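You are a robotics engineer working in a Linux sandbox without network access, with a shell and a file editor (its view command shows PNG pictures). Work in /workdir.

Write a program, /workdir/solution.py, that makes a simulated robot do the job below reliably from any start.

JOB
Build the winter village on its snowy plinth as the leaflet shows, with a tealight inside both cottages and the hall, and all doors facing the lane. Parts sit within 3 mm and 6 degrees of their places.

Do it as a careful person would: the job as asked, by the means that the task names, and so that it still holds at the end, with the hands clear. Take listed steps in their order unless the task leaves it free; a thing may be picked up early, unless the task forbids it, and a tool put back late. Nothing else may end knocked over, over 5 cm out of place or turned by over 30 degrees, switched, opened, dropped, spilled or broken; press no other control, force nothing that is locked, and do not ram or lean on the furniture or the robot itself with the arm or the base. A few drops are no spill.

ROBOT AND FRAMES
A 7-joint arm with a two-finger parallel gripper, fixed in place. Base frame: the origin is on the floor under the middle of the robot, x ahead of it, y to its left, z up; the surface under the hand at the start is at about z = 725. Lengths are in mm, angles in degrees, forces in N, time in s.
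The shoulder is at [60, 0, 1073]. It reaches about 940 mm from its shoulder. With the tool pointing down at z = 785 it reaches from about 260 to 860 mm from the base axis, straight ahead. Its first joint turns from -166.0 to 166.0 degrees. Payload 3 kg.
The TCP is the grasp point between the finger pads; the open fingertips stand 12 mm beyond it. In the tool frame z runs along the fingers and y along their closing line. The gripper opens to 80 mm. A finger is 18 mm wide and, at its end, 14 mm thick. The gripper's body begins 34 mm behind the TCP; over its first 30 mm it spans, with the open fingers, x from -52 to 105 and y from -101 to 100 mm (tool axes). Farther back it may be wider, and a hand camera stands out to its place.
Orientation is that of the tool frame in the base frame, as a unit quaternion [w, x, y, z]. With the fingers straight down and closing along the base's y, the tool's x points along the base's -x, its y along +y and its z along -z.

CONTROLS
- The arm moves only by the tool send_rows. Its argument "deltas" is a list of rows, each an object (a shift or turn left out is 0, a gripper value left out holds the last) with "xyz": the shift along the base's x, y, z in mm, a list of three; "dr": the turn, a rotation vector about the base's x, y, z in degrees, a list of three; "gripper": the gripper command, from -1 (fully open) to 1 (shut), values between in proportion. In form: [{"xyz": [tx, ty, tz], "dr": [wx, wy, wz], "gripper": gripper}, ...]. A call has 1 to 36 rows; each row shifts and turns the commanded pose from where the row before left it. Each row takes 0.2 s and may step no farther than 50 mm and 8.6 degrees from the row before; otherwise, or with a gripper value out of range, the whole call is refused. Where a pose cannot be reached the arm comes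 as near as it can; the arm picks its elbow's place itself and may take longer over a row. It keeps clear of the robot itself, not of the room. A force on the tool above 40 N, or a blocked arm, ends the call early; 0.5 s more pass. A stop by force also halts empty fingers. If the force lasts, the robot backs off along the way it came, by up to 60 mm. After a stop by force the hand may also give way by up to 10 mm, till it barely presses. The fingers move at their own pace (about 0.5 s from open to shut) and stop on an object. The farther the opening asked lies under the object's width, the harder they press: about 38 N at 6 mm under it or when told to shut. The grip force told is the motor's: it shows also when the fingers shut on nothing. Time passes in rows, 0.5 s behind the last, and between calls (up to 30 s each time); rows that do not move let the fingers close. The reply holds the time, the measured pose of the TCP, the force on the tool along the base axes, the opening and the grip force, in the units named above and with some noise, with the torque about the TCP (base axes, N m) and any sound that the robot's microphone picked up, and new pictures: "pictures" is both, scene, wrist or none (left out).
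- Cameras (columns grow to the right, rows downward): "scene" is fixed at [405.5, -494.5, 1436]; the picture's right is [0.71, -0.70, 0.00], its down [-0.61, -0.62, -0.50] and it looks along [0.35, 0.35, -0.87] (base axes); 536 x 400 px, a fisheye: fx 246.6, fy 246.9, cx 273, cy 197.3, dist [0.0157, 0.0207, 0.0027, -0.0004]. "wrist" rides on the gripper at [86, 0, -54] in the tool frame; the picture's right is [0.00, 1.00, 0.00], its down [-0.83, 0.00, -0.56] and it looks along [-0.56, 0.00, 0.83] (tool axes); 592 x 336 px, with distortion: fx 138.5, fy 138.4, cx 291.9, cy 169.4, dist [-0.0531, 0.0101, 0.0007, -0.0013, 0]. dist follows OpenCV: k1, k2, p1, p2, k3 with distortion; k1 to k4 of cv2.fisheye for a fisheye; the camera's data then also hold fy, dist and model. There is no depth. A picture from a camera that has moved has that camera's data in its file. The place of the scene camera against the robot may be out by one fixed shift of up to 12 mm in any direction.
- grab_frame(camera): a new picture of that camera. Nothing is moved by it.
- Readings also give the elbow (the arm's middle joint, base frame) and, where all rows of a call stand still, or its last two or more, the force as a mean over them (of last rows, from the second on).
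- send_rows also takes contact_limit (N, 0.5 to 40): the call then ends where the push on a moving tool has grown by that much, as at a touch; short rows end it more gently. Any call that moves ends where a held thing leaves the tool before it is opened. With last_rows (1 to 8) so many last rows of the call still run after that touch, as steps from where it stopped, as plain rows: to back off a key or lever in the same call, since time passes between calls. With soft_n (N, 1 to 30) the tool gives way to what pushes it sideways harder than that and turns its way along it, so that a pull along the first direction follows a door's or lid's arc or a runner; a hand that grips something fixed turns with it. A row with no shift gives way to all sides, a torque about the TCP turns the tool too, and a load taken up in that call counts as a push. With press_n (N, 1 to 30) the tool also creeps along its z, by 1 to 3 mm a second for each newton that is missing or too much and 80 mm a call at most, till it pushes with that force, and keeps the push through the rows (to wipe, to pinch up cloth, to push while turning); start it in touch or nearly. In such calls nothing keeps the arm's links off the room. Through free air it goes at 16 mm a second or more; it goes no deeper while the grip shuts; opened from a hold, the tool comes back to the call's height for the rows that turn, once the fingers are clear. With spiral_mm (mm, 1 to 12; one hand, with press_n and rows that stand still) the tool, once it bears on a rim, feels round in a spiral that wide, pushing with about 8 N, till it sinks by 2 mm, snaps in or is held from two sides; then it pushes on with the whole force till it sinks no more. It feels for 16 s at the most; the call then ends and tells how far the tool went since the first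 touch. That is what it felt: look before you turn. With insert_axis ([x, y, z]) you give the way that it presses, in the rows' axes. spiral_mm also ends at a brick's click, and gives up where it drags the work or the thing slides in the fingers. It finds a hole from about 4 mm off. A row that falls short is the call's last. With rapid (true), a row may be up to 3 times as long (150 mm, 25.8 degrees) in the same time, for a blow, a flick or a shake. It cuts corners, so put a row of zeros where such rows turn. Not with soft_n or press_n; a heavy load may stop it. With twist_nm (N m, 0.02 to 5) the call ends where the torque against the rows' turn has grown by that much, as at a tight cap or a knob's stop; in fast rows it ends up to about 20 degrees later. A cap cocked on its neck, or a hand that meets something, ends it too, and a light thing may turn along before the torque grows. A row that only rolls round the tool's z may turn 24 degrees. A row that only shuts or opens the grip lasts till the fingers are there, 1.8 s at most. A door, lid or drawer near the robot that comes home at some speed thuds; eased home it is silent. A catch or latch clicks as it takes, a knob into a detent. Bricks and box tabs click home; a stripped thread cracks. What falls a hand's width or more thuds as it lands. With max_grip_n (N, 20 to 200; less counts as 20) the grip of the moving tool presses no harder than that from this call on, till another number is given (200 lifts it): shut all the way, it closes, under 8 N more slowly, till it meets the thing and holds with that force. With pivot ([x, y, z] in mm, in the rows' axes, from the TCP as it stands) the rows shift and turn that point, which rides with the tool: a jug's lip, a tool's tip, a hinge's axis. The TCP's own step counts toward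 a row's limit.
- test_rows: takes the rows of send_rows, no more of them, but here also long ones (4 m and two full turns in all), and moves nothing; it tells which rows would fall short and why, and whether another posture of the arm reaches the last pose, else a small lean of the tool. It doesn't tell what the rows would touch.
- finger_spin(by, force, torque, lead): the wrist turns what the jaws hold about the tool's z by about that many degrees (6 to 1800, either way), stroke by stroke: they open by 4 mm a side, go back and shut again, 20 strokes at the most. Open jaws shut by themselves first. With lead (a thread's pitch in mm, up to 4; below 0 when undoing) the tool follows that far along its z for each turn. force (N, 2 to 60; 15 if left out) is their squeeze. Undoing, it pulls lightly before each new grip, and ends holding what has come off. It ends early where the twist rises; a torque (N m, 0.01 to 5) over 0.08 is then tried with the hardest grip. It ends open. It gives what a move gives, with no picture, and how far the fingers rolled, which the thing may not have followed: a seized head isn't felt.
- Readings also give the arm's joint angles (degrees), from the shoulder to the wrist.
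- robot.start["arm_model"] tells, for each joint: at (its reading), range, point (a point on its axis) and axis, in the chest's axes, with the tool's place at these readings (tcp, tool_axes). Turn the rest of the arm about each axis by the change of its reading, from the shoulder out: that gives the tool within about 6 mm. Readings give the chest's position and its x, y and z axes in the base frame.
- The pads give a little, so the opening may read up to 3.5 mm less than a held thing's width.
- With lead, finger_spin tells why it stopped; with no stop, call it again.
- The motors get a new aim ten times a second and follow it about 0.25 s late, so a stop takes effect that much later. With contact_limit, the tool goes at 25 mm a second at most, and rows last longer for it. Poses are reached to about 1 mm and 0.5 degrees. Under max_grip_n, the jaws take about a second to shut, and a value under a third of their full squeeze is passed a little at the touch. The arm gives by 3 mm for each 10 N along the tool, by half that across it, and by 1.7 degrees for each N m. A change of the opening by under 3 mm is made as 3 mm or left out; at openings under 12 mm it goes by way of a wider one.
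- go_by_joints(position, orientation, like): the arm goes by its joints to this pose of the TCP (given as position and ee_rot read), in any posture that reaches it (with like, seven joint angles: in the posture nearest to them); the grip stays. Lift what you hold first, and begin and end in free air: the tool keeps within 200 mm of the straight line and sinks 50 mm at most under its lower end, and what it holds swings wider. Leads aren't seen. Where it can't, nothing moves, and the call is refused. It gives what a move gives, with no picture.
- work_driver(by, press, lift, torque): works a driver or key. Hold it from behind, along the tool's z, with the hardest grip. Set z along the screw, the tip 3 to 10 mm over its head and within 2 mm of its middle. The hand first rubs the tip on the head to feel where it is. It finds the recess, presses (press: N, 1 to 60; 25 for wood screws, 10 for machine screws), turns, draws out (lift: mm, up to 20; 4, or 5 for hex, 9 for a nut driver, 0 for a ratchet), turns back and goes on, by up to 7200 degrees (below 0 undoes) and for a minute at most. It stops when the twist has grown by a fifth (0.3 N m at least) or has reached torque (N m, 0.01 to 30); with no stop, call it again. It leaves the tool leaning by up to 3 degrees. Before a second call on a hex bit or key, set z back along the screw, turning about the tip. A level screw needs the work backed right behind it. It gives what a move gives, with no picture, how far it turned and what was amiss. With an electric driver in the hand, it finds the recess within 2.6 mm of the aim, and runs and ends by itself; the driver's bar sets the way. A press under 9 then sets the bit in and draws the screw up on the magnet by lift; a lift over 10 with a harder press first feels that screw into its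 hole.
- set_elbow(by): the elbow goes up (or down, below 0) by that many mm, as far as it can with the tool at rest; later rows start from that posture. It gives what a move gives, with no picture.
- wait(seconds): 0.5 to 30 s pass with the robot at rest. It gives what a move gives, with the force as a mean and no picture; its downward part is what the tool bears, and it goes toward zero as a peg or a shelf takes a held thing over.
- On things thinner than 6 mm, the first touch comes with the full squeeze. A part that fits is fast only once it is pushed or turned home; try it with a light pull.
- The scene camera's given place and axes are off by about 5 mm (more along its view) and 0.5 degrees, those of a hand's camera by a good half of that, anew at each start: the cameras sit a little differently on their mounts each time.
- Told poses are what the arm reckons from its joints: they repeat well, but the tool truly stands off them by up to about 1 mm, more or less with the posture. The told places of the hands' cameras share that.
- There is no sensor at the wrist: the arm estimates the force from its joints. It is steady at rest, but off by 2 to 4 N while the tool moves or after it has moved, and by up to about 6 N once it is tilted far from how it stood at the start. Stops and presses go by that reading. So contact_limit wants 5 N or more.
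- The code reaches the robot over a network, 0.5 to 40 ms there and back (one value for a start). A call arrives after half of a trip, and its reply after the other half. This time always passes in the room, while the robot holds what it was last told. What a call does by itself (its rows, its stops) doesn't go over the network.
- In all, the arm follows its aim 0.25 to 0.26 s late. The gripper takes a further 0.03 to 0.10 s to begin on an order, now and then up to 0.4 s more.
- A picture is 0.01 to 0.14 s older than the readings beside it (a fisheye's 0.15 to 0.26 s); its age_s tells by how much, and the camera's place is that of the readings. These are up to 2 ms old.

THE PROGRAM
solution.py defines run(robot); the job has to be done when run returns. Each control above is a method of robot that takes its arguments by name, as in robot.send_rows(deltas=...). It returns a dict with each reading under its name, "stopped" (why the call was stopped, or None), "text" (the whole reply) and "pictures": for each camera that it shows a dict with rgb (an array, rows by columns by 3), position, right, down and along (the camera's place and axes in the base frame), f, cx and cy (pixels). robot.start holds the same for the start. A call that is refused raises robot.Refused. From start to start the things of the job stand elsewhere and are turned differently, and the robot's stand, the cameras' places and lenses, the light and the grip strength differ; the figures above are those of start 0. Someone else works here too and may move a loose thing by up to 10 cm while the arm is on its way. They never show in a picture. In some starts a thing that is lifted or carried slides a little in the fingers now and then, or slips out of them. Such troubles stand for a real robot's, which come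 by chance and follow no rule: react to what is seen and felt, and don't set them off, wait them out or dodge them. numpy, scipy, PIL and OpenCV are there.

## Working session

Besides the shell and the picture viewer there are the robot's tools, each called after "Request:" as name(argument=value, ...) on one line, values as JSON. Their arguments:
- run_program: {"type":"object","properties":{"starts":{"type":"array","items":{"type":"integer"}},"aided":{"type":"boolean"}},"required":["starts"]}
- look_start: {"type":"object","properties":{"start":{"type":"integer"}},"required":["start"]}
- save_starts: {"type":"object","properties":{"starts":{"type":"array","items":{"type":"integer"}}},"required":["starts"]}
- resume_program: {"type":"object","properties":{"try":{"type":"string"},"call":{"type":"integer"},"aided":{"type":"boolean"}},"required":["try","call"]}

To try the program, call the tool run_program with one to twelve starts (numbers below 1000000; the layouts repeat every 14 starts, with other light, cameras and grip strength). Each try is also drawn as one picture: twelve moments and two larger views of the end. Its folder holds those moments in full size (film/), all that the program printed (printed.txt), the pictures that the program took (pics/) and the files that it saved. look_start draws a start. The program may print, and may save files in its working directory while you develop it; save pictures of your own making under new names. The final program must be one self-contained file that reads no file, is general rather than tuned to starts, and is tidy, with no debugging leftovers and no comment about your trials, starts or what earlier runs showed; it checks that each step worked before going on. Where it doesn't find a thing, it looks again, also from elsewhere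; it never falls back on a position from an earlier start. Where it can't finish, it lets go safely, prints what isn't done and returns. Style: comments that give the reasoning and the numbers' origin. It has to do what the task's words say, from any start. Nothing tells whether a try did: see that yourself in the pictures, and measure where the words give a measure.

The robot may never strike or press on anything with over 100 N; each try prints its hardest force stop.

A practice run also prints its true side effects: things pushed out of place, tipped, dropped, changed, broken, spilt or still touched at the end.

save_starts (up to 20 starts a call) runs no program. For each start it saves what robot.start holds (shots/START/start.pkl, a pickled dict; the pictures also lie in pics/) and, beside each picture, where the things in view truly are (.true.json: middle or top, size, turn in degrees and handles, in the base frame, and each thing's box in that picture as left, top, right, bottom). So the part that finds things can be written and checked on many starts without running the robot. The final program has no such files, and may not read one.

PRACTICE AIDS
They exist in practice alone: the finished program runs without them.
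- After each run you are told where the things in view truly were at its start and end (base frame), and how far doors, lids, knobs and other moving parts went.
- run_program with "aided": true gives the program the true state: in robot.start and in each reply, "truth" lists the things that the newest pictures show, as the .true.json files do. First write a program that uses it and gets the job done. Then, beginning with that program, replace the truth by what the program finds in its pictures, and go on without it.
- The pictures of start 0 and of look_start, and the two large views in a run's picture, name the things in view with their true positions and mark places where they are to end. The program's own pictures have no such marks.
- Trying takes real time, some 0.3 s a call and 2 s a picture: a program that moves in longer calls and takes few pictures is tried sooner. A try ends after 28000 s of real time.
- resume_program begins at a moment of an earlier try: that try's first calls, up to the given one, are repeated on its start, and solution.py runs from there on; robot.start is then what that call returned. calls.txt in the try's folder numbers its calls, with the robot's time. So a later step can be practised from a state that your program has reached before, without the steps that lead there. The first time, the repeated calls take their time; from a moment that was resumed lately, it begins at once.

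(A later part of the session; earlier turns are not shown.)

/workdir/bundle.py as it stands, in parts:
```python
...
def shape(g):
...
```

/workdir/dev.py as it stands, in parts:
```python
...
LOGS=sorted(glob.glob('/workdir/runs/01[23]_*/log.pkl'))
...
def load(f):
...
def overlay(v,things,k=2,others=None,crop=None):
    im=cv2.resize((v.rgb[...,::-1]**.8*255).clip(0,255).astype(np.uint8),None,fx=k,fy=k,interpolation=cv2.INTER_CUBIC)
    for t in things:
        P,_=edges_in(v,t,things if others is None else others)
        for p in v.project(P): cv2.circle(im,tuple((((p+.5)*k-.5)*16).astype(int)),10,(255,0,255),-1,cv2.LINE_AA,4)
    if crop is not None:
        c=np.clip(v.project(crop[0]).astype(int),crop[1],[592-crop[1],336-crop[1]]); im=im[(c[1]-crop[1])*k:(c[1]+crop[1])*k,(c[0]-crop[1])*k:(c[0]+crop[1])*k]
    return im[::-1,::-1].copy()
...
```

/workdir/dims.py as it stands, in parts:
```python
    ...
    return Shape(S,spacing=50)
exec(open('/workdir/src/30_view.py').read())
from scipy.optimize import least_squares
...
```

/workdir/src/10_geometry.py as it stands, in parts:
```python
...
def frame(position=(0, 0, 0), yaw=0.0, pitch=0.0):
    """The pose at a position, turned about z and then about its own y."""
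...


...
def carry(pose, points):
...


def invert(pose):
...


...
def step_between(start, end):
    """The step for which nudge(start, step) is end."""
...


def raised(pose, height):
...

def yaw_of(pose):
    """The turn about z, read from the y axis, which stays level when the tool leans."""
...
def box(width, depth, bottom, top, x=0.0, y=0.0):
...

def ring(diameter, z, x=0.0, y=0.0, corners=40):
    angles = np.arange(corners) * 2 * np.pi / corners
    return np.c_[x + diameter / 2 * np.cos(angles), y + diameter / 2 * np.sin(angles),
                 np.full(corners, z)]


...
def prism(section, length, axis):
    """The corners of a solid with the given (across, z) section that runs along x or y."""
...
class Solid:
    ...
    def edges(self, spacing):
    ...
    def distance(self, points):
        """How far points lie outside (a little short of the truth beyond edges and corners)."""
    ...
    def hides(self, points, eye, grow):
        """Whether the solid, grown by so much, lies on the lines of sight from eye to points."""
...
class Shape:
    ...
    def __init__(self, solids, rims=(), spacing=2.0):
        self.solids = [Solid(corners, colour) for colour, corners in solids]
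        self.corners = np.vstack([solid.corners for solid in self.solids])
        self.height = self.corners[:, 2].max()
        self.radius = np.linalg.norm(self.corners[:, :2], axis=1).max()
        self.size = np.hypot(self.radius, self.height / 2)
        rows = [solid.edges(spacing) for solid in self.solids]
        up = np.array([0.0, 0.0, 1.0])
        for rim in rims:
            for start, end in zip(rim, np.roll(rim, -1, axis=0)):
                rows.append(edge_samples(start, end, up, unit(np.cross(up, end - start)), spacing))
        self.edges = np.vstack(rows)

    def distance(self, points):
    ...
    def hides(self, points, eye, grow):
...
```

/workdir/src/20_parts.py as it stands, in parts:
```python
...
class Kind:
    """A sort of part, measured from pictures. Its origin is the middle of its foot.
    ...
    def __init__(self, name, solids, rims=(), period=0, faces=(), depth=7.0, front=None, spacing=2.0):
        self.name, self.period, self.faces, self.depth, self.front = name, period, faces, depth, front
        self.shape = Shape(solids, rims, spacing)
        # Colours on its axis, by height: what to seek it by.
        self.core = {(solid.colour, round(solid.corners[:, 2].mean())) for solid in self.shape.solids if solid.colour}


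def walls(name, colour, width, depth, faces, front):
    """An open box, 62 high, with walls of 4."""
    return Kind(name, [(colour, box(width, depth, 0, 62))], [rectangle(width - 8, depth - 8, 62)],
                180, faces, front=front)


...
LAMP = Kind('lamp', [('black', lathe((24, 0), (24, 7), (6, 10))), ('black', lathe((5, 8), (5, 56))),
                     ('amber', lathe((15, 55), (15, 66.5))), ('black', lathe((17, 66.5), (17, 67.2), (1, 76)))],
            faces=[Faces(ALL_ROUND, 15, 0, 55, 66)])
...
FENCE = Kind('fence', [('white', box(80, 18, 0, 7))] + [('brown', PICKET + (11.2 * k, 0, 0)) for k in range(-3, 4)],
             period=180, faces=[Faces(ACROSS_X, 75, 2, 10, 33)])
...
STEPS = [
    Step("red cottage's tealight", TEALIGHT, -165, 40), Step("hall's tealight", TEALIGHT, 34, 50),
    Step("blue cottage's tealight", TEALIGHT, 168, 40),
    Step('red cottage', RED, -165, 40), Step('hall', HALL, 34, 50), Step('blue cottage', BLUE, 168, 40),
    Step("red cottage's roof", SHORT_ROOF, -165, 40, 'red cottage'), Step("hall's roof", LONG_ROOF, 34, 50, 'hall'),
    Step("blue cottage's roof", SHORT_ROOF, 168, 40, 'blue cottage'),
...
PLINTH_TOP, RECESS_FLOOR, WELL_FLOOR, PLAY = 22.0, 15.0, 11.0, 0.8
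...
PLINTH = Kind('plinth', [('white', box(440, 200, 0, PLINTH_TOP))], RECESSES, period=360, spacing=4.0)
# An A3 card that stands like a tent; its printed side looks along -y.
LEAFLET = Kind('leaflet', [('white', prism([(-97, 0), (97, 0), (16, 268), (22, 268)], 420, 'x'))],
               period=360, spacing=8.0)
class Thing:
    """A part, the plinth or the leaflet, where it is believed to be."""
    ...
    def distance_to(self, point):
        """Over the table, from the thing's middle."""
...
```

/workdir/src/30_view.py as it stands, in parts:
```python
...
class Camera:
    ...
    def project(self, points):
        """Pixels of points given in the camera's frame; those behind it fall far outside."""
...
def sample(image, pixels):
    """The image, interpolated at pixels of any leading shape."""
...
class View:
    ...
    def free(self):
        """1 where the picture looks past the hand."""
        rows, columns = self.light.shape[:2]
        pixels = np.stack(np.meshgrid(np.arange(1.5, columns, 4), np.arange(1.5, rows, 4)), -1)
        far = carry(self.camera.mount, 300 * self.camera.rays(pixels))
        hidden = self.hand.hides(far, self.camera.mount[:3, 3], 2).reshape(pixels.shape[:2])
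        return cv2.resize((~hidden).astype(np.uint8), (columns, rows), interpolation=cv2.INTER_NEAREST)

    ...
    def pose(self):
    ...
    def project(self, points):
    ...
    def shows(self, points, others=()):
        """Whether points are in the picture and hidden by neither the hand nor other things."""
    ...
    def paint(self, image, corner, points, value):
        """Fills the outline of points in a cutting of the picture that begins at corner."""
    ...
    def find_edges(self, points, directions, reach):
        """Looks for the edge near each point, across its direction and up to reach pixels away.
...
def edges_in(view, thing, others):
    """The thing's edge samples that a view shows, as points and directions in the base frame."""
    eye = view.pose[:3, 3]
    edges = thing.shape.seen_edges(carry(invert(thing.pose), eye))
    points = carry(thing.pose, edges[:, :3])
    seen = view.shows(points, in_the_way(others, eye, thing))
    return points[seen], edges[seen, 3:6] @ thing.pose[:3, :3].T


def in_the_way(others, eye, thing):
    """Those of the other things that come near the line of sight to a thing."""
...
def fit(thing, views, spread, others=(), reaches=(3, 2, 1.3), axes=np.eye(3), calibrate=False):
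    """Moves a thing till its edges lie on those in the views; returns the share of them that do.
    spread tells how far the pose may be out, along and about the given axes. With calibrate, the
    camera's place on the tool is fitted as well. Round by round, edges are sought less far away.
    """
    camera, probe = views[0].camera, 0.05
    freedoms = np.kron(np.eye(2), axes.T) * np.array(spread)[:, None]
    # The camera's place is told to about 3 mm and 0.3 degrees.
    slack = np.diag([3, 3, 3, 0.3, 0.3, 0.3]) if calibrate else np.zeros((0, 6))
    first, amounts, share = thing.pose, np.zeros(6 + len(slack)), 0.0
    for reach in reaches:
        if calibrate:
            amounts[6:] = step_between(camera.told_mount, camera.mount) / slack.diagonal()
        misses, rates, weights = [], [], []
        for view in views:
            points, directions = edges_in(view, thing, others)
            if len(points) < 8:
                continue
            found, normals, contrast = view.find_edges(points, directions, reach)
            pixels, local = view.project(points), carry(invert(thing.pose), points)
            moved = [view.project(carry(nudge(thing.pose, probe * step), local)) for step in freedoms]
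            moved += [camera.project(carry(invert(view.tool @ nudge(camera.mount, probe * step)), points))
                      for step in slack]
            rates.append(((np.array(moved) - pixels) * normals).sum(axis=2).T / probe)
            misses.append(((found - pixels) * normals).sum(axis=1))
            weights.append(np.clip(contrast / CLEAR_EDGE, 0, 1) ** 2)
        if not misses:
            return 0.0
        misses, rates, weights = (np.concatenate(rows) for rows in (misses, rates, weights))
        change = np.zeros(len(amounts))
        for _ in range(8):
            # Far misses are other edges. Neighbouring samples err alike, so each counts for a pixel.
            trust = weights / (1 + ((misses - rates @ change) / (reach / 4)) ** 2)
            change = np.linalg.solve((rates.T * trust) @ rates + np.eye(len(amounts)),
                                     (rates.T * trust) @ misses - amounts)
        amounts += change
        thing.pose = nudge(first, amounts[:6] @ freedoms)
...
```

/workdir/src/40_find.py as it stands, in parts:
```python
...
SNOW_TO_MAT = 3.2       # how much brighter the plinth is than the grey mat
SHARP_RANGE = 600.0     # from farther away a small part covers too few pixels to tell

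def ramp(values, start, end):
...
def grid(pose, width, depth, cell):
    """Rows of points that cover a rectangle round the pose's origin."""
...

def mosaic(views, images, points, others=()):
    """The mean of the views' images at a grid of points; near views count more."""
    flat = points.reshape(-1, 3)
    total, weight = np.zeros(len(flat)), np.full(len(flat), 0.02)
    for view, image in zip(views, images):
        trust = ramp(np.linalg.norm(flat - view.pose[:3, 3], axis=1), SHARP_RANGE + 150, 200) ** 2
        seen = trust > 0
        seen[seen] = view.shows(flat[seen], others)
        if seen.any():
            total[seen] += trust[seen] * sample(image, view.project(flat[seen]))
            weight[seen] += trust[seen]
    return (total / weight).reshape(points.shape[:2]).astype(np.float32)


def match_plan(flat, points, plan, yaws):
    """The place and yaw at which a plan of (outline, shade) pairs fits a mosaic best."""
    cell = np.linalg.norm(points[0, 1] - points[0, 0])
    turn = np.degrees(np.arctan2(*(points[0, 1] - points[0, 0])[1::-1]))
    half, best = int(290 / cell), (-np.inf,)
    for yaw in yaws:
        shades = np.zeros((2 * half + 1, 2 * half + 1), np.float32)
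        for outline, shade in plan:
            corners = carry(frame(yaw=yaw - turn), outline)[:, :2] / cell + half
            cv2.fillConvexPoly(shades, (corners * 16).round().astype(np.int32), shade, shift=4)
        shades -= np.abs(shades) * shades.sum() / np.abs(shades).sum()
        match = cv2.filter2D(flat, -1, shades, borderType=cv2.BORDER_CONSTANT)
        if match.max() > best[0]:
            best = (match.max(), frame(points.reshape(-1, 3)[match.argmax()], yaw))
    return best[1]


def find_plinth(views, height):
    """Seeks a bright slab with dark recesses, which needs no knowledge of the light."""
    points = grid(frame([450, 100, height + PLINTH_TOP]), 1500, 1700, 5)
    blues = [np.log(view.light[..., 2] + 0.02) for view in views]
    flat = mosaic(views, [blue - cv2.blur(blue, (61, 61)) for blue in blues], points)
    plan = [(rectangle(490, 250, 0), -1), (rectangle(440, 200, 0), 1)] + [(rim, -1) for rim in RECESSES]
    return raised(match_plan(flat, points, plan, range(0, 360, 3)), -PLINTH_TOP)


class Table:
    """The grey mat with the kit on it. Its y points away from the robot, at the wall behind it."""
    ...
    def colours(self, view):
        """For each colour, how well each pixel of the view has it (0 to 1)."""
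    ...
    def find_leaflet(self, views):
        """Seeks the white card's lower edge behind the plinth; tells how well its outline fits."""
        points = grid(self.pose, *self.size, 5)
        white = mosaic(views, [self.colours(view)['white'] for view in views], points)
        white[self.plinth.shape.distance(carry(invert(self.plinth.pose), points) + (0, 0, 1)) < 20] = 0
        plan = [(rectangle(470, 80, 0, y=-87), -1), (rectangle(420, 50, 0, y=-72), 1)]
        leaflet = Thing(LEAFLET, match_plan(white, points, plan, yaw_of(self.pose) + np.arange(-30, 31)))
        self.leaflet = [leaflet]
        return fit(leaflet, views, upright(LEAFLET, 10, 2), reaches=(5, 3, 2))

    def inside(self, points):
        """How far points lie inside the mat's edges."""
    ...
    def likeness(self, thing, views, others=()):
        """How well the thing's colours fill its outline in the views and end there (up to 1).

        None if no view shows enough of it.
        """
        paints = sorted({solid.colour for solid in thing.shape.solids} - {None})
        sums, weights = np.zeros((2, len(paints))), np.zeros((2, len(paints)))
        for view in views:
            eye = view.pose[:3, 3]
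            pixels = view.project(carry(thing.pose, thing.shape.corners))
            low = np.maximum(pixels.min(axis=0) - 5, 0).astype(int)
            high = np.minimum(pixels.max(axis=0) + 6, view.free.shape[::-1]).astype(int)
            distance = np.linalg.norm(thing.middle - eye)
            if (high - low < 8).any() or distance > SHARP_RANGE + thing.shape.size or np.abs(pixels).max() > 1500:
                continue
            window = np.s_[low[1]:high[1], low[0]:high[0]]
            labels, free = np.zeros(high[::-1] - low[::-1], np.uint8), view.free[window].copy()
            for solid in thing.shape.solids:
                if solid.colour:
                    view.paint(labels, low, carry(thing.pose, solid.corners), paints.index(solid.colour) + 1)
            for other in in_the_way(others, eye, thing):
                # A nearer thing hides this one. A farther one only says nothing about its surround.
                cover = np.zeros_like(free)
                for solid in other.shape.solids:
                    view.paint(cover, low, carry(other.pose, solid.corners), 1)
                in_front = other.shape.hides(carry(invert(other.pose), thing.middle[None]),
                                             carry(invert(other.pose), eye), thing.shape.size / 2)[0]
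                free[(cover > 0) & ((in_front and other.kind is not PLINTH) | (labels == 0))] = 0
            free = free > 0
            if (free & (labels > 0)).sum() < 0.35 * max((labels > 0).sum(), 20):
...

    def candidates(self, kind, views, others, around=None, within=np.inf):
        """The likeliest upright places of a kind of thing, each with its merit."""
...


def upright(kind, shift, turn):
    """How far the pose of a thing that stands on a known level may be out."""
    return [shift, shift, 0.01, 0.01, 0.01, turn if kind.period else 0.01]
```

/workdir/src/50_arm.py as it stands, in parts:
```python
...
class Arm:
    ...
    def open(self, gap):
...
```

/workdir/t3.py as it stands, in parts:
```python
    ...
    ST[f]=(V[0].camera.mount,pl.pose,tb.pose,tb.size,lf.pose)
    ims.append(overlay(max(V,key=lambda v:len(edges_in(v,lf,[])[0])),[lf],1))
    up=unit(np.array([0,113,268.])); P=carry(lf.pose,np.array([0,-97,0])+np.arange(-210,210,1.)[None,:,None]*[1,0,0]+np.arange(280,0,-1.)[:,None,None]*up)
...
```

View /workdir/v/a.png

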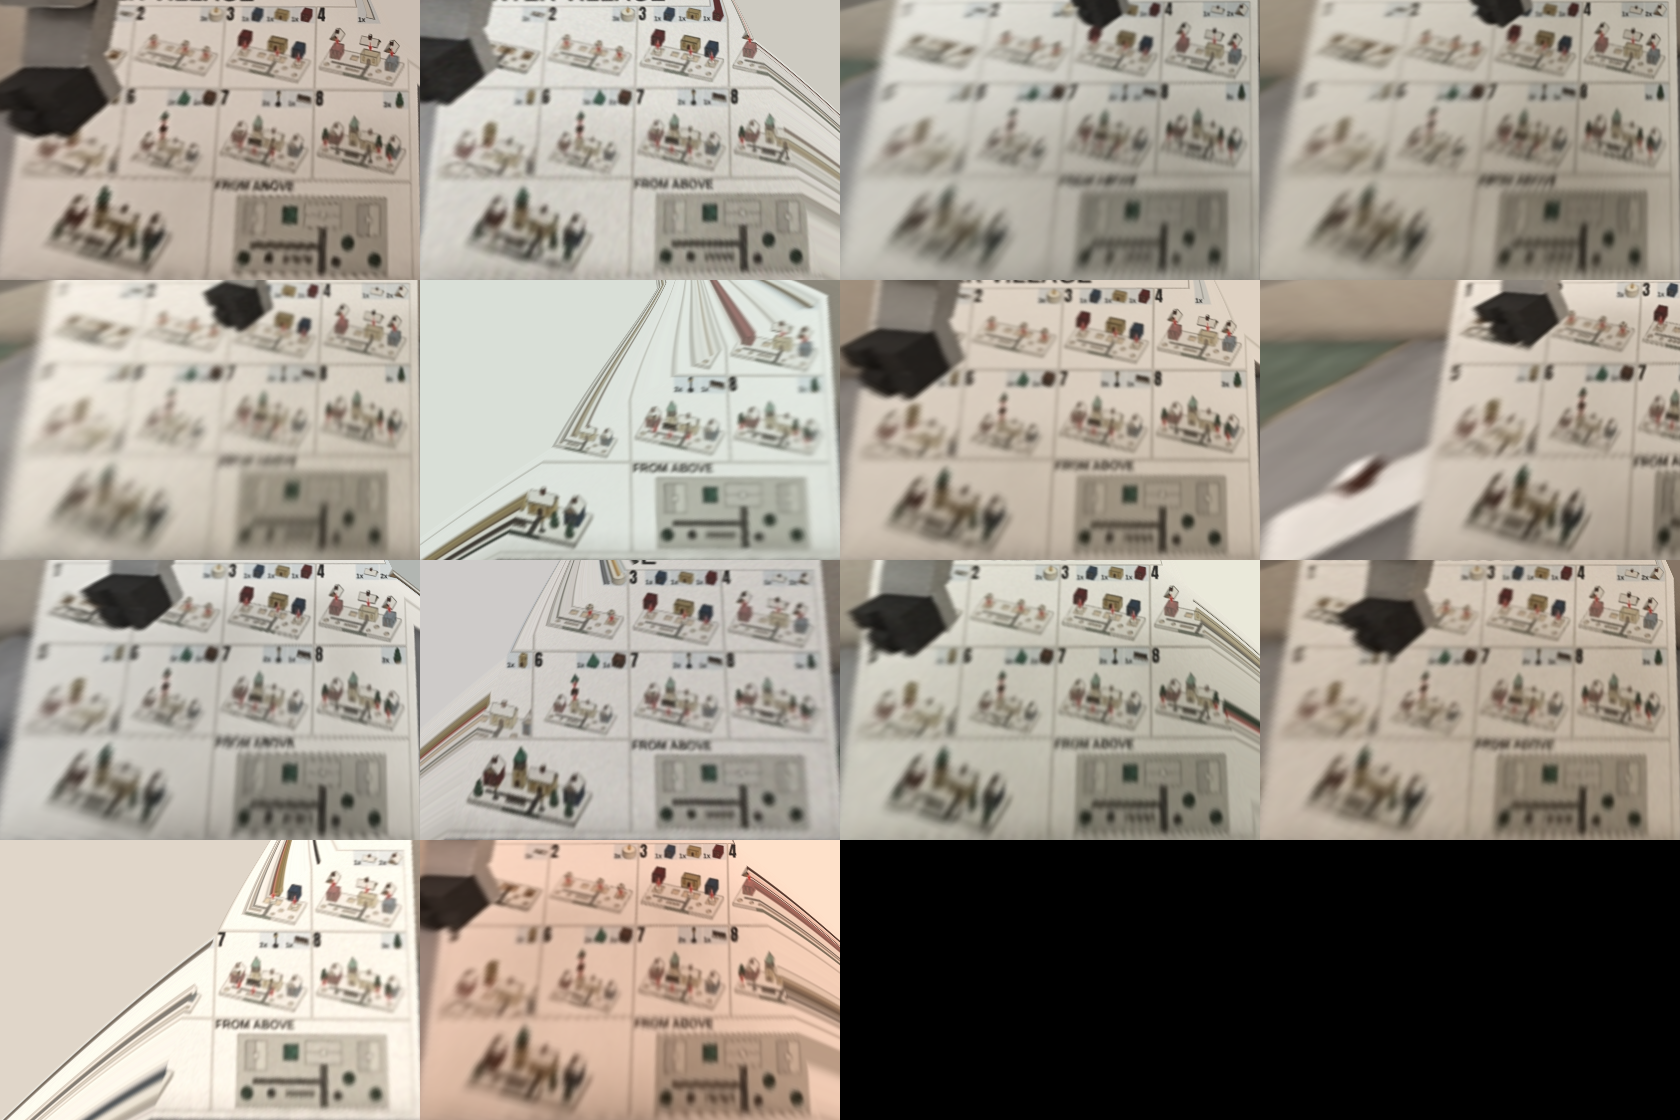

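View /workdir/v/b.png

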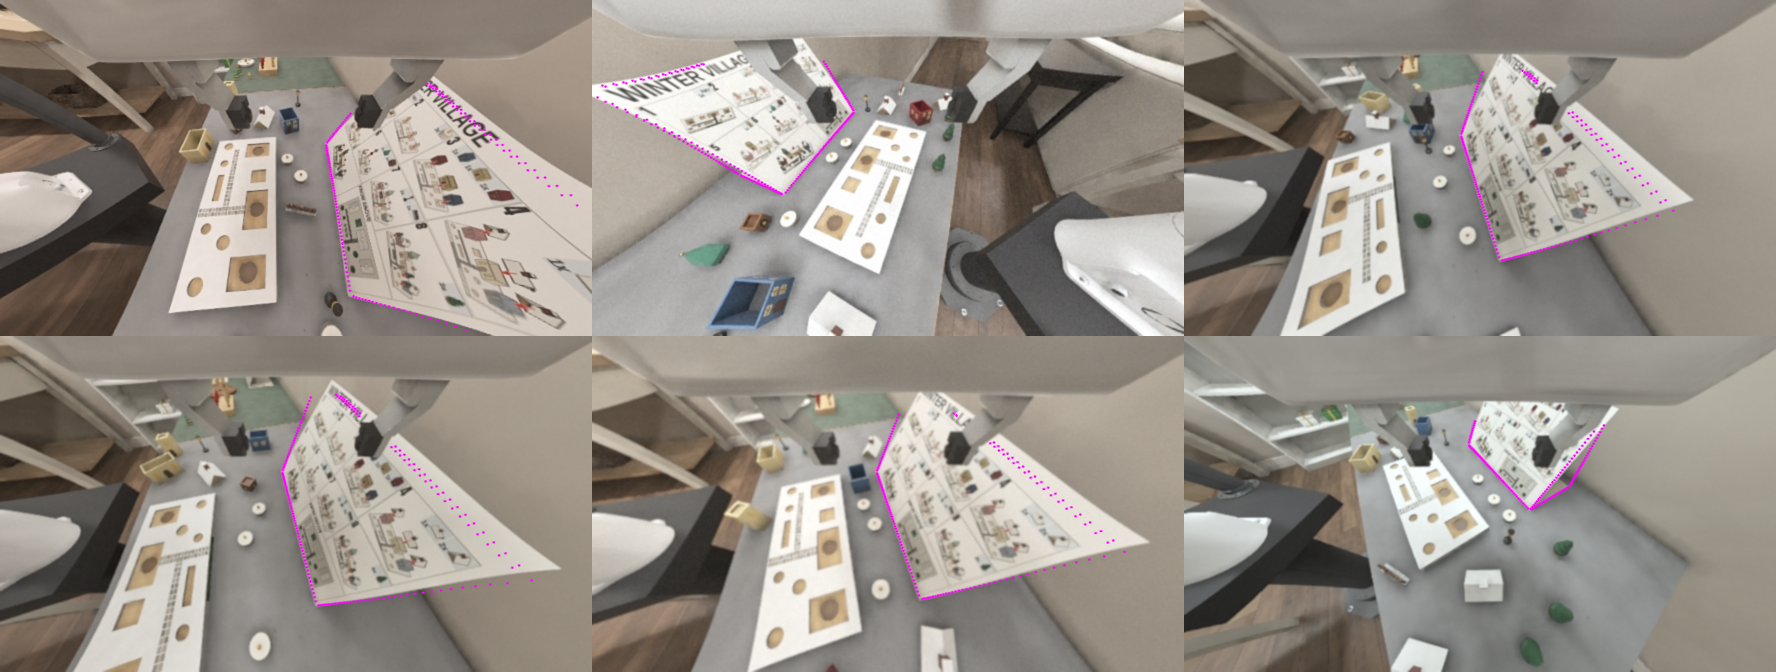

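```bash
cd /workdir; cat > t4.py <<'E'
exec(open('dev.py').read())
ST=pickle.load(open('state.pkl','rb'))
D=[]
for f in LOGS[:7]:
    st,V,T=load(f); V[0].camera.mount=ST[f][0]; D.append((V[:12],ST[f][4]))
for z in (268,274,280,286):
  row=[]
  for y in (0,6,12,18,24):
    K=Kind('l',[('white',prism([(-97,3),(-96,2),(y,z),(y+1,z-1)],420,'x'))],period=360,spacing=8.)
    row.append(np.mean([fit(Thing(K,p),V,upright(K,10,2),reaches=(6,4,3,2)) for V,p in D]))
  print(z,np.array(row))
st,L=pickle.load(open(LOGS[0],'rb')); print([t for r in L for t in r['truth'] if 'leaflet' in t['name']][0])
E
python t4.py
```

```text
268 [0.65 0.66 0.68 0.69 0.71]
274 [0.64 0.65 0.67 0.69 0.69]
280 [0.65 0.66 0.66 0.69 0.69]
286 [0.64 0.65 0.66 0.67 0.69]
{'name': 'winter village leaflet', 'centre': [698.0, 590.0, 858.0], 'size': [420.0, 193.0, 265.0], 'yaw': -51.0, 'tilt': 0, 'foot_top_z': [725.0, 990.0]}
```

```bash
cd /workdir; python - <<'E'
p='/workdir/src/20_parts.py'; s=open(p).read()
s=s.replace("prism([(-97, 0), (97, 0), (16, 268), (22, 268)], 420, 'x')","prism([(-98, 0), (97, 0), (22, 278), (25, 278)], 420, 'x')"); open(p,'w').write(s)
p='/workdir/src/40_find.py'; s=open(p).read()
s=s.replace('''        leaflet = Thing(LEAFLET, match_plan(white, points, plan, yaw_of(self.pose) + np.arange(-30, 31)))
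        self.leaflet = [leaflet]
''','''        foot = match_plan(white, points, plan, yaw_of(self.pose) + np.arange(-30, 31))
        # White parts beside it mislead along that edge, so its ends are sought higher up.
        face = foot @ frame([0, -38, 140]) @ frame(yaw=90, pitch=-66.6) @ frame(yaw=-90)
        strip = mosaic(views, [self.colours(view)['white'] for view in views], grid(face, 900, 100, 5)).mean(axis=0)
        shift = 5 * np.convolve(strip, np.ones(85), 'same').argmax() - 450
        leaflet = Thing(LEAFLET, foot @ frame([shift, 0, 0]))
        self.leaflet = [leaflet]
''')
s=s.replace('''

def upright(''','''
    def find_parts(self, kinds, views, others, **where):
        """One upright part for each of kinds, as far as the views show them; the surest claim first."""
        wanted, found = collections.Counter(kinds), []
        entries = [entry for kind in wanted for entry in self.candidates(kind, views, others, **where)]
        for merit, thing in sorted(entries, key=lambda entry: -entry[0]):
            thing.merit = merit
            if merit > LEAST_MERIT and wanted[thing.kind] and not any(overlap(thing, other) for other in found):
                wanted[thing.kind] -= 1
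                found.append(thing)
        self.entries = entries
        return found


def overlap(thing, other):
    """Whether two things would stand deep in one another."""
    points = carry(invert(other.pose) @ thing.pose, np.vstack([thing.shape.edges[:, :3], (0, 0, 10)]))
    return thing.distance_to(other.pose[:3, 3]) < 15 or other.shape.distance(points).min() < -4


def upright(''')
s=s.replace("SHARP_RANGE = 600.0","LEAST_MERIT = 0.15\nSHARP_RANGE = 600.0")
open(p,'w').write(s)
E
python t3.py
cat > t5.py <<'E'
import sys
exec(open('dev.py').read())
ST=pickle.load(open('state.pkl','rb'))
def setup(f):
    st,V,T=load(f); V=V[:12]; m,pp,tp,ts,lp=ST[f]; V[0].camera.mount=m; pl=Thing(PLINTH,pp); tb=Table(pl,V,np.array([60,0,1073.])); tb.pose,tb.size,tb.leaflet=tp,ts,[Thing(LEAFLET,lp)]
    return V,T,pl,tb
if __name__=='__main__':
  for f in LOGS[int(sys.argv[1])::2]:
    V,T,pl,tb=setup(f); t0=time.time()
    F=tb.find_parts([s.kind for s in STEPS],V,[pl,*tb.leaflet])
    s=''
    for t in sorted(F,key=lambda t:t.kind.name):
        m=[o for o in T if o.kind is t.kind and o.distance_to(t.pose[:3,3])<12]
        if m:
            d=step_between(m[0].pose,t.pose); P=t.kind.period; a=abs((d[5]+P/2)%P-P/2) if P else 0; e=np.linalg.norm(d[:2])
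            s+=f' {t.kind.name[:3]} {t.merit:.2f}'+(f'!{e:.0f}/{a:.0f}' if e>3 or a>3 else '')
        else: s+=f' {t.kind.name[:3]} {t.merit:.2f}'+('?' if t.kind in (LAMP,FENCE) else '!!!')
    rest=[(m,t) for m,t in tb.entries if not any(overlap(t,o) for o in F)]; m,t=max(rest,key=lambda e:e[0])
    print(f[14:25],len(F),round(time.time()-t0),s,'| next',t.kind.name,round(m,2))
E
(python t5.py 0 > o0.txt & python t5.py 1 > o1.txt; wait); cat o0.txt o1.txt
```

```text
012_start14 0.56 [702.74 594.84 724.84] -50.6 [ 23.77 220.09  -0.  ]
012_start15 0.6 [728.42 544.06 725.57] -44.9 [ 27.11 205.81   0.  ]
012_start16 0.49 [814.52 -91.82 724.72] -89.4 [-10.41 222.38   0.  ]
012_start17 0.5 [ 819.01 -110.    725.28] -92.7 [-43.29 228.12   0.  ]
012_start18 0.54 [839.55 -96.43 724.94] -90.1 [ -3.42 194.21   0.  ]
012_start19 0.65 [774.08 517.22 724.42] -47.3 [ 31.04 221.86  -0.  ]
012_start20 0.62 [700.23 596.11 725.45] -45.1 [-25.92 221.65   0.  ]
012_start21 0.63 [671.84 531.72 725.27] -45.1 [  3.61 206.13   0.  ]
012_start22 0.5 [650.92 564.67 725.45] -47.1 [-36.75 216.15   0.  ]
012_start23 0.45 [792.59   4.75 725.14] -90.5 [ -4.39 196.19   0.  ]
012_start24 0.58 [702.93 544.63 725.24] -45.2 [115.04 238.95   0.  ]
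012_start25 0.56 [658.28 585.   724.6 ] -43.5 [  1.25 235.1    0.  ]
013_start26 0.48 [794.33 130.69 725.25] -88.1 [-31.12 197.03   0.  ]
013_start27 0.59 [716.52 508.18 724.75] -48.4 [ -3.34 220.88   0.  ]
012_start14 14 47  bel 0.72 fir 0.49 fir 0.45 fir 0.41 lam 0.53 lam 0.52 lon 0.62 sho 0.68 sho 0.57 spi 0.59 tea 0.55 tea 0.47 tea 0.47 tow 0.71 | next blue cottage 0.13
012_start16 16 55  bel 0.59 blu 0.17!!! fir 0.43 fir 0.41 fir 0.41 hal 0.19!!! lam 0.42? lam 0.41? lon 0.62 sho 0.58 sho 0.19!7/20 spi 0.47 tea 0.59 tea 0.53 tea 0.52 tow 0.72 | next hall 0.18
012_start18 17 51  bel 0.60 blu 0.17!!! fir 0.42 fir 0.38 fir 0.37 hal 0.19!!! lam 0.48? lam 0.36? lon 0.48 red 0.19!12/89 sho 0.61 sho 0.60 spi 0.47 tea 0.54 tea 0.50 tea 0.35 tow 0.70 | next belfry 0.1
012_start20 14 44  bel 0.55 fir 0.43 fir 0.39 fir 0.37 lam 0.44? lam 0.37? lon 0.62 sho 0.60 sho 0.59 spi 0.49 tea 0.54 tea 0.48 tea 0.43 tow 0.73 | next hall 0.14
012_start22 15 49  bel 0.62 fir 0.44 fir 0.43 fir 0.42 hal 0.24!!! lam 0.57? lam 0.54? lon 0.63 sho 0.70 sho 0.66 spi 0.52 tea 0.57 tea 0.54 tea 0.54 tow 0.80 | next hall 0.2
012_start24 15 44  bel 0.63 blu 0.18!!! fir 0.46 fir 0.43 fir 0.38 lam 0.58? lam 0.49? lon 0.62 sho 0.69 sho 0.57 spi 0.52 tea 0.53 tea 0.53 tea 0.44 tow 0.52 | next red cottage 0.09
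013_start26 14 47  bel 0.59 fir 0.47 fir 0.42 fir 0.41 lam 0.52? lam 0.46? lon 0.68 sho 0.63 sho 0.57 spi 0.61 tea 0.54 tea 0.52 tea 0.48 tow 0.61 | next hall 0.12
012_start15 15 48  bel 0.70 fir 0.47 fir 0.47 fir 0.45 hal 0.19!!! lam 0.47? lam 0.44? lon 0.70 sho 0.61 sho 0.60 spi 0.60 tea 0.54 tea 0.53 tea 0.52 tow 0.67 | next blue cottage 0.12
012_start17 17 55  bel 0.67 blu 0.47 fir 0.46 fir 0.45 fir 0.43 hal 0.24!!! lam 0.50? lam 0.46? lon 0.59 red 0.23!9/18 sho 0.72 sho 0.59 spi 0.49 tea 0.58 tea 0.58 tea 0.52 tow 0.73 | next hall 0.1
012_start19 16 49  bel 0.60 blu 0.17!!! fir 0.51 fir 0.47 fir 0.43 hal 0.18!!! lam 0.60? lam 0.50? lon 0.63 sho 0.72 sho 0.62 spi 0.62 tea 0.55 tea 0.50 tea 0.45 tow 0.75 | next hall 0.15
012_start21 16 46  bel 0.75 fen 0.19? fir 0.47 fir 0.45 fir 0.43 hal 0.18!!! lam 0.53? lam 0.41? lon 0.71 sho 0.73 sho 0.32!4/14 spi 0.53 tea 0.52 tea 0.50 tea 0.48 tow 0.71 | next red cottage 0.11
012_start23 16 52  bel 0.63 blu 0.19!!! fir 0.43 fir 0.43 fir 0.37 hal 0.24!!! lam 0.50? lam 0.49? lon 0.70 sho 0.61 sho 0.20!9/18 spi 0.48 tea 0.54 tea 0.52 tea 0.40 tow 0.80 | next hall 0.22
012_start25 14 43  bel 0.71 fir 0.46 fir 0.45 fir 0.43 lam 0.48? lam 0.46? lon 0.63 sho 0.73 sho 0.62 spi 0.46 tea 0.53 tea 0.53 tea 0.49 tow 0.63 | next hall 0.09
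013_start27 16 46  bel 0.67 fen 0.35? fir 0.41 fir 0.41 fir 0.24 lam 0.52 lam 0.48 lon 0.17!8/8 red 0.21!!! sho 0.66 sho 0.65 spi 0.50 tea 0.51 tea 0.48 tea 0.46 tow 0.68 | next hall 0.15
```

```bash
cd /workdir; python - <<'E'
p='/workdir/src/20_parts.py'; s=open(p).read()
a=s.index("        # Colours on its axis"); b=s.index("def walls(")
s=s[:a]+'''        self.colours = sorted({solid.colour for solid in self.shape.solids} - {None})

    def footprint(self, colour):
        """The outline from above of the pieces in one colour, and the height where they are widest."""
        corners = np.vstack([solid.corners for solid in self.shape.solids if solid.colour == colour])
        reach = np.linalg.norm(corners[:, :2], axis=1)
        return corners[ConvexHull(corners[:, :2]).vertices], round(corners[reach > reach.max() - 0.7, 2].mean())


'''+s[b:]
open(p,'w').write(s)
p='/workdir/src/10_geometry.py'; s=open(p).read()
s=s.replace("corners=40","corners=32").replace("        self.corners = np.vstack([solid.corners for solid in self.solids])\n","        self.rims = rims\n        self.corners = np.vstack([solid.corners for solid in self.solids])\n")
open(p,'w').write(s)

p='/workdir/src/30_view.py'; s=open(p).read()
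s=s.replace('''    """The thing's edge samples that a view shows, as points and directions in the base frame."""''','''    """The thing's edge samples that a view shows, in the thing's own frame."""''')
s=s.replace('''    points = carry(thing.pose, edges[:, :3])
    seen = view.shows(points, in_the_way(others, eye, thing))
    return points[seen], edges[seen, 3:6] @ thing.pose[:3, :3].T
''','''    return edges[view.shows(carry(thing.pose, edges[:, :3]), in_the_way(others, eye, thing))]
''')
s=s.replace('''    for reach in reaches:
        if calibrate:
            amounts[6:] = step_between(camera.told_mount, camera.mount) / slack.diagonal()
        misses, rates, weights = [], [], []
        for view in views:
            points, directions = edges_in(view, thing, others)
            if len(points) < 8:
                continue
            found, normals, contrast = view.find_edges(points, directions, reach)
            pixels, local = view.project(points), carry(invert(thing.pose), points)
''','''    if calibrate:
        amounts[6:] = step_between(camera.told_mount, camera.mount) / slack.diagonal()
    shown = [(view, edges) for view in views if len(edges := edges_in(view, thing, others)) >= 8]
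    for reach in reaches if shown else ():
        misses, rates, weights = [], [], []
        for view, edges in shown:
            local, points = edges[:, :3], carry(thing.pose, edges[:, :3])
            found, normals, contrast = view.find_edges(points, edges[:, 3:6] @ thing.pose[:3, :3].T, reach)
            pixels = view.project(points)
''')
s=s.replace("        if not misses:\n            return 0.0\n","")
open(p,'w').write(s)

p='/workdir/src/40_find.py'; s=open(p).read()
a=s.index("def mosaic("); b=s.index("def find_plinth")
s=s[:a]+'''def mosaic(views, images, points, others=()):
    """The mean of the views' images at a grid of points; near views count more."""
    flat = points.reshape(-1, 3)
    total, weight = np.zeros(len(flat)), np.full(len(flat), 0.02)
    for view, image in zip(views, images):
        trust = ramp(np.linalg.norm(flat - view.pose[:3, 3], axis=1), SHARP_RANGE + 150, 200) ** 2
        near = np.flatnonzero(trust)
        pixels = view.project(flat[near])
        seen = sample(view.free, pixels) > 0
        for other in others:
            back = invert(other.pose)
            seen &= ~other.shape.hides(carry(back, flat[near]), carry(back, view.pose[:3, 3]), 3)
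        total[near[seen]] += trust[near[seen]] * sample(image, pixels[seen])
        weight[near[seen]] += trust[near[seen]]
    return (total / weight).reshape(points.shape[:2]).astype(np.float32)


def match_plans(layers, points, yaws):
    """How well plans fit their mosaics at each point of the grid, and at which of the yaws.

    A layer is a mosaic with a plan: outlines painted over one another, each with 1 where the
    mosaic should be high, -1 where it should be low, or 0.
    """
    across = points[0, 1] - points[0, 0]
    cell, turn = np.linalg.norm(across), np.degrees(np.arctan2(across[1], across[0]))
    matches = np.zeros((len(yaws), *points.shape[:2]), np.float32)
    for match, yaw in zip(matches, yaws):
        for flat, plan in layers:
            half = int(np.linalg.norm(plan[0][0], axis=1).max() / cell) + 1
            shades = np.zeros((2 * half + 1, 2 * half + 1), np.float32)
            for outline, shade in plan:
                corners = carry(frame(yaw=yaw - turn), outline)[:, :2] / cell + half
                cv2.fillConvexPoly(shades, (corners * 16).round().astype(np.int32), shade, shift=4)
            shades /= np.where(shades > 0, (shades > 0).sum(), (shades < 0).sum())
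            match += cv2.filter2D(flat, -1, shades, borderType=cv2.BORDER_CONSTANT)
    return matches.max(axis=0), np.array(yaws)[matches.argmax(axis=0)]


def best_places(layers, points, yaws, count=1):
    match, yaw = match_plans(layers, points, yaws)
    peaks = np.flatnonzero((match == cv2.dilate(match, np.ones((7, 7)))) & (match >= 0.4 * match.max()))
    peaks = peaks[np.argsort(-match.flat[peaks])][:count]
    return [frame(points.reshape(-1, 3)[peak], yaw.flat[peak]) for peak in peaks]


def widened(outline, by):
    """A round or rectangular outline, moved outwards by so much."""
    half = np.abs(outline[:, :2]).max(axis=0)
    return outline * (*((half + by).clip(0) / half), 0)


'''+s[b:]
s=s.replace("raised(match_plan(flat, points, plan, range(0, 360, 3)), -PLINTH_TOP)","raised(best_places([(flat, plan)], points, range(0, 360, 3))[0], -PLINTH_TOP)")
s=s.replace("match_plan(white, points, plan, yaw_of(self.pose) + np.arange(-30, 31))","best_places([(white, plan)], points, yaw_of(self.pose) + np.arange(-30, 31))[0]")
s=s.replace("        paints = sorted({solid.colour for solid in thing.shape.solids} - {None})\n","        paints = thing.kind.colours\n")
s=s.replace('''            for other in in_the_way(others, eye, thing):
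''','''            for rim in thing.shape.rims:
                # The ground shows through an open box.
                openings = np.zeros((2, *free.shape), np.uint8)
                for opening, outline in zip(openings, (rim, rim * (1, 1, 0))):
                    view.paint(opening, low, carry(thing.pose, outline), 1)
                free[openings.all(axis=0)] = 0
            for other in in_the_way(others, eye, thing):
''')
a=s.index("    def candidates("); b=s.index("    def find_parts(")
s=s[:a]+'''    def candidates(self, kind, count, views, others, points):
        """The likeliest upright places of a kind of part on a grid of points, each with its merit."""
        free = self.inside(points) > -10
        for other in others:
            free &= other.shape.distance(carry(invert(other.pose), points) + (0, 0, 10)) > 0
        layers = []
        for colour in kind.colours:
            # A point inside a part has the part's colour from wherever it is seen.
            outline, height = kind.footprint(colour)
            flat = mosaic(views, [self.colours(view)[colour] for view in views], points + (0, 0, height), self.leaflet)
            plan = [(widened(outline, by), shade) for by, shade in ((11, -1), (2, 0), (-2, 1))]
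            layers.append((flat * free, plan + [(widened(outline, -10), 0)] * (outline.max() > 25 > 0 and colour != 'white')))
        found = []
        for pose in best_places(layers, points, range(0, kind.period or 1, 6), count):
            thing = Thing(kind, pose)
            near = sorted(views, key=lambda view: np.linalg.norm(view.pose[:3, 3] - pose[:3, 3]))[:8]
            edges = fit(thing, near, upright(kind, 4, 5), others, reaches=(3, 2, 1.3, 1.3))
            found.append(((self.likeness(thing, near, others) or 0) * edges, thing))
        return found

'''+s[b:]
s=s.replace("def find_parts(self, kinds, views, others, **where):","def find_parts(self, kinds, views, others, around=None):")
s=s.replace("        entries = [entry for kind in wanted for entry in self.candidates(kind, views, others, **where)]\n","""        # A part that was moved is within 100 mm of where it stood.
        points = grid(self.pose, *self.size, 4) if around is None else grid(
            frame([*around[:2], self.pose[2, 3]]), 360, 360, 3)
        entries = [entry for kind, count in wanted.items()
                   for entry in self.candidates(kind, count + 3, views, others, points)]
""")
s=s.replace("plan + [(widened(outline, -10), 0)] * (outline.max() > 25 > 0 and colour != 'white')))","plan + [(widened(rim, -5), 0) for rim in kind.shape.rims]))")
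open(p,'w').write(s)
p='/workdir/src/30_view.py'; s=open(p).read()
s=s.replace('''        return cv2.resize((~hidden)''','''        hidden[[0, -1]] = hidden[:, [0, -1]] = True
        return cv2.resize((~hidden)''').replace('"""1 where the picture looks past the hand."""','"""1 where the picture looks past the hand, 0 on the hand and along the border."""')
open(p,'w').write(s)
s=open('/workdir/dev.py').read().replace("P,_=edges_in(v,t,things if others is None else others)","P=carry(t.pose,edges_in(v,t,things if others is None else others)[:,:3])"); open('/workdir/dev.py','w').write(s)
E
sed -i 's/len(edges_in(v,lf,\[\])\[0\])/len(edges_in(v,lf,[]))/' t3.py
time python t3.py | cut -c1-60
(OMP_NUM_THREADS=1 python t5.py 0 > o0.txt & OMP_NUM_THREADS=1 python t5.py 1 > o1.txt; wait); cat o0.txt o1.txt
```

```text
012_start14 0.55 [702.74 594.87 724.84] -50.6 [ 23.75 220.11
012_start15 0.6 [728.44 544.   725.57] -44.9 [ 27.18 205.78 
012_start16 0.49 [814.3  -91.69 724.73] -89.3 [-10.6  222.14
012_start17 0.5 [ 819.01 -110.03  725.29] -92.7 [-43.26 228.
012_start18 0.54 [839.75 -96.64 724.94] -90.2 [ -3.22 194.4 
012_start19 0.65 [774.12 517.21 724.42] -47.3 [ 31.07 221.88
012_start20 0.62 [700.26 596.14 725.46] -45.2 [-25.92 221.69
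012_start21 0.63 [671.84 531.74 725.26] -45.1 [  3.59 206.14
012_start22 0.48 [650.9  564.79 725.45] -47.1 [-36.85 216.22
012_start23 0.45 [792.73   4.68 725.14] -90.6 [ -4.33 196.32
012_start24 0.57 [702.86 544.6  725.24] -45.2 [114.97 238.86
012_start25 0.56 [658.37 585.04 724.6 ] -43.5 [  1.29 235.19
013_start26 0.47 [794.77 130.58 725.25] -88.2 [-31.01 197.47
013_start27 0.58 [716.49 508.15 724.75] -48.3 [ -3.33 220.84
012_start14 18 13  bel 0.70 blu 0.65 fen 0.29 fir 0.50 fir 0.44 fir 0.42 hal 0.78 lam 0.54 lam 0.53 lon 0.62 red 0.16!11/89 sho 0.68 sho 0.57 spi 0.59 tea 0.55 tea 0.45 tea 0.44 tow 0.74 | next hall 0.07
012_start16 18 13  bel 0.58 blu 0.61 fen 0.21? fir 0.43 fir 0.43 fir 0.43 hal 0.67 lam 0.41? lam 0.41? lon 0.62 red 0.67 sho 0.64 sho 0.58 spi 0.48 tea 0.60 tea 0.53 tea 0.52 tow 0.71 | next red cottage 0.06
012_start18 18 13  bel 0.58 blu 0.52 fen 0.23? fir 0.43 fir 0.39 fir 0.37 hal 0.61 lam 0.48? lam 0.36? lon 0.47 red 0.56 sho 0.62 sho 0.61 spi 0.48 tea 0.55 tea 0.50 tea 0.39 tow 0.21!5/17 | next fence 0.05
012_start20 17 14  bel 0.54 blu 0.58 fen 0.16? fir 0.43 fir 0.41 fir 0.38 hal 0.79 lam 0.44? lam 0.37? lon 0.63 sho 0.60 sho 0.59 spi 0.48 tea 0.53 tea 0.47 tea 0.42 tow 0.33!5/18 | next tower 0.13
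012_start22 18 15  bel 0.60 blu 0.36!7/0 fen 0.35? fir 0.45 fir 0.44 fir 0.44 hal 0.81 lam 0.59? lam 0.53? lon 0.63 red 0.71 sho 0.70 sho 0.66 spi 0.53 tea 0.56 tea 0.54 tea 0.54 tow 0.28!5/35 | next hall 0.07
012_start24 17 12  bel 0.63 blu 0.65 fen 0.24? fir 0.46 fir 0.44 fir 0.39 hal 0.69 lam 0.58? lam 0.48? lon 0.62 sho 0.69 sho 0.57 spi 0.54 tea 0.54 tea 0.53 tea 0.44 tow 0.52 | next red cottage 0.1
013_start26 18 13  bel 0.59 blu 0.60 fen 0.21? fir 0.47 fir 0.41 fir 0.41 hal 0.76 lam 0.52? lam 0.46? lon 0.68 red 0.20!!! sho 0.64 sho 0.57 spi 0.62 tea 0.54 tea 0.52 tea 0.49 tow 0.18!!! | next lamp 0.08
012_start15 18 13  bel 0.70 blu 0.40 fen 0.31? fir 0.47 fir 0.47 fir 0.45 hal 0.81 lam 0.47? lam 0.40? lon 0.69 red 0.16!8/84 sho 0.61 sho 0.59 spi 0.61 tea 0.54 tea 0.53 tea 0.52 tow 0.66 | next tower 0.2
012_start17 18 14  bel 0.66 blu 0.57 fen 0.24? fir 0.48 fir 0.45 fir 0.44 hal 0.69 lam 0.49? lam 0.45? lon 0.60 red 0.17!!! sho 0.72 sho 0.59 spi 0.50 tea 0.58 tea 0.58 tea 0.52 tow 0.74 | next hall 0.09
012_start19 18 14  bel 0.60 blu 0.68 fen 0.26? fir 0.52 fir 0.49 fir 0.45 hal 0.74 lam 0.59? lam 0.48? lon 0.63 red 0.19!!! sho 0.72 sho 0.61 spi 0.61 tea 0.54 tea 0.51 tea 0.45 tow 0.76 | next fence 0.05
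012_start21 17 14  bel 0.73 blu 0.66 fen 0.30? fir 0.48 fir 0.46 fir 0.43 hal 0.51 lam 0.53? lam 0.40? lon 0.71 sho 0.72 sho 0.65 spi 0.52 tea 0.52 tea 0.51 tea 0.47 tow 0.71 | next red cottage 0.12
012_start23 17 14  bel 0.62 blu 0.68 fen 0.39? fir 0.44 fir 0.43 fir 0.38 hal 0.79 lam 0.50? lam 0.50? lon 0.69 sho 0.61 sho 0.61 spi 0.48 tea 0.54 tea 0.52 tea 0.40 tow 0.80 | next red cottage 0.1
012_start25 17 12  bel 0.70 blu 0.58 fen 0.23? fir 0.47 fir 0.46 fir 0.43 hal 0.74 lam 0.47? lam 0.47? lon 0.63 sho 0.73 sho 0.61 spi 0.46 tea 0.53 tea 0.53 tea 0.48 tow 0.63 | next red cottage 0.07
013_start27 18 13  bel 0.67 blu 0.48 fen 0.36? fir 0.43 fir 0.41 fir 0.25 hal 0.69 lam 0.51 lam 0.48 lon 0.61 red 0.62 sho 0.66 sho 0.65 spi 0.50 tea 0.52 tea 0.48 tea 0.46 tow 0.66 | next hall 0.06
real	1m3.386s
user	1m1.649s
sys	0m1.662s
```

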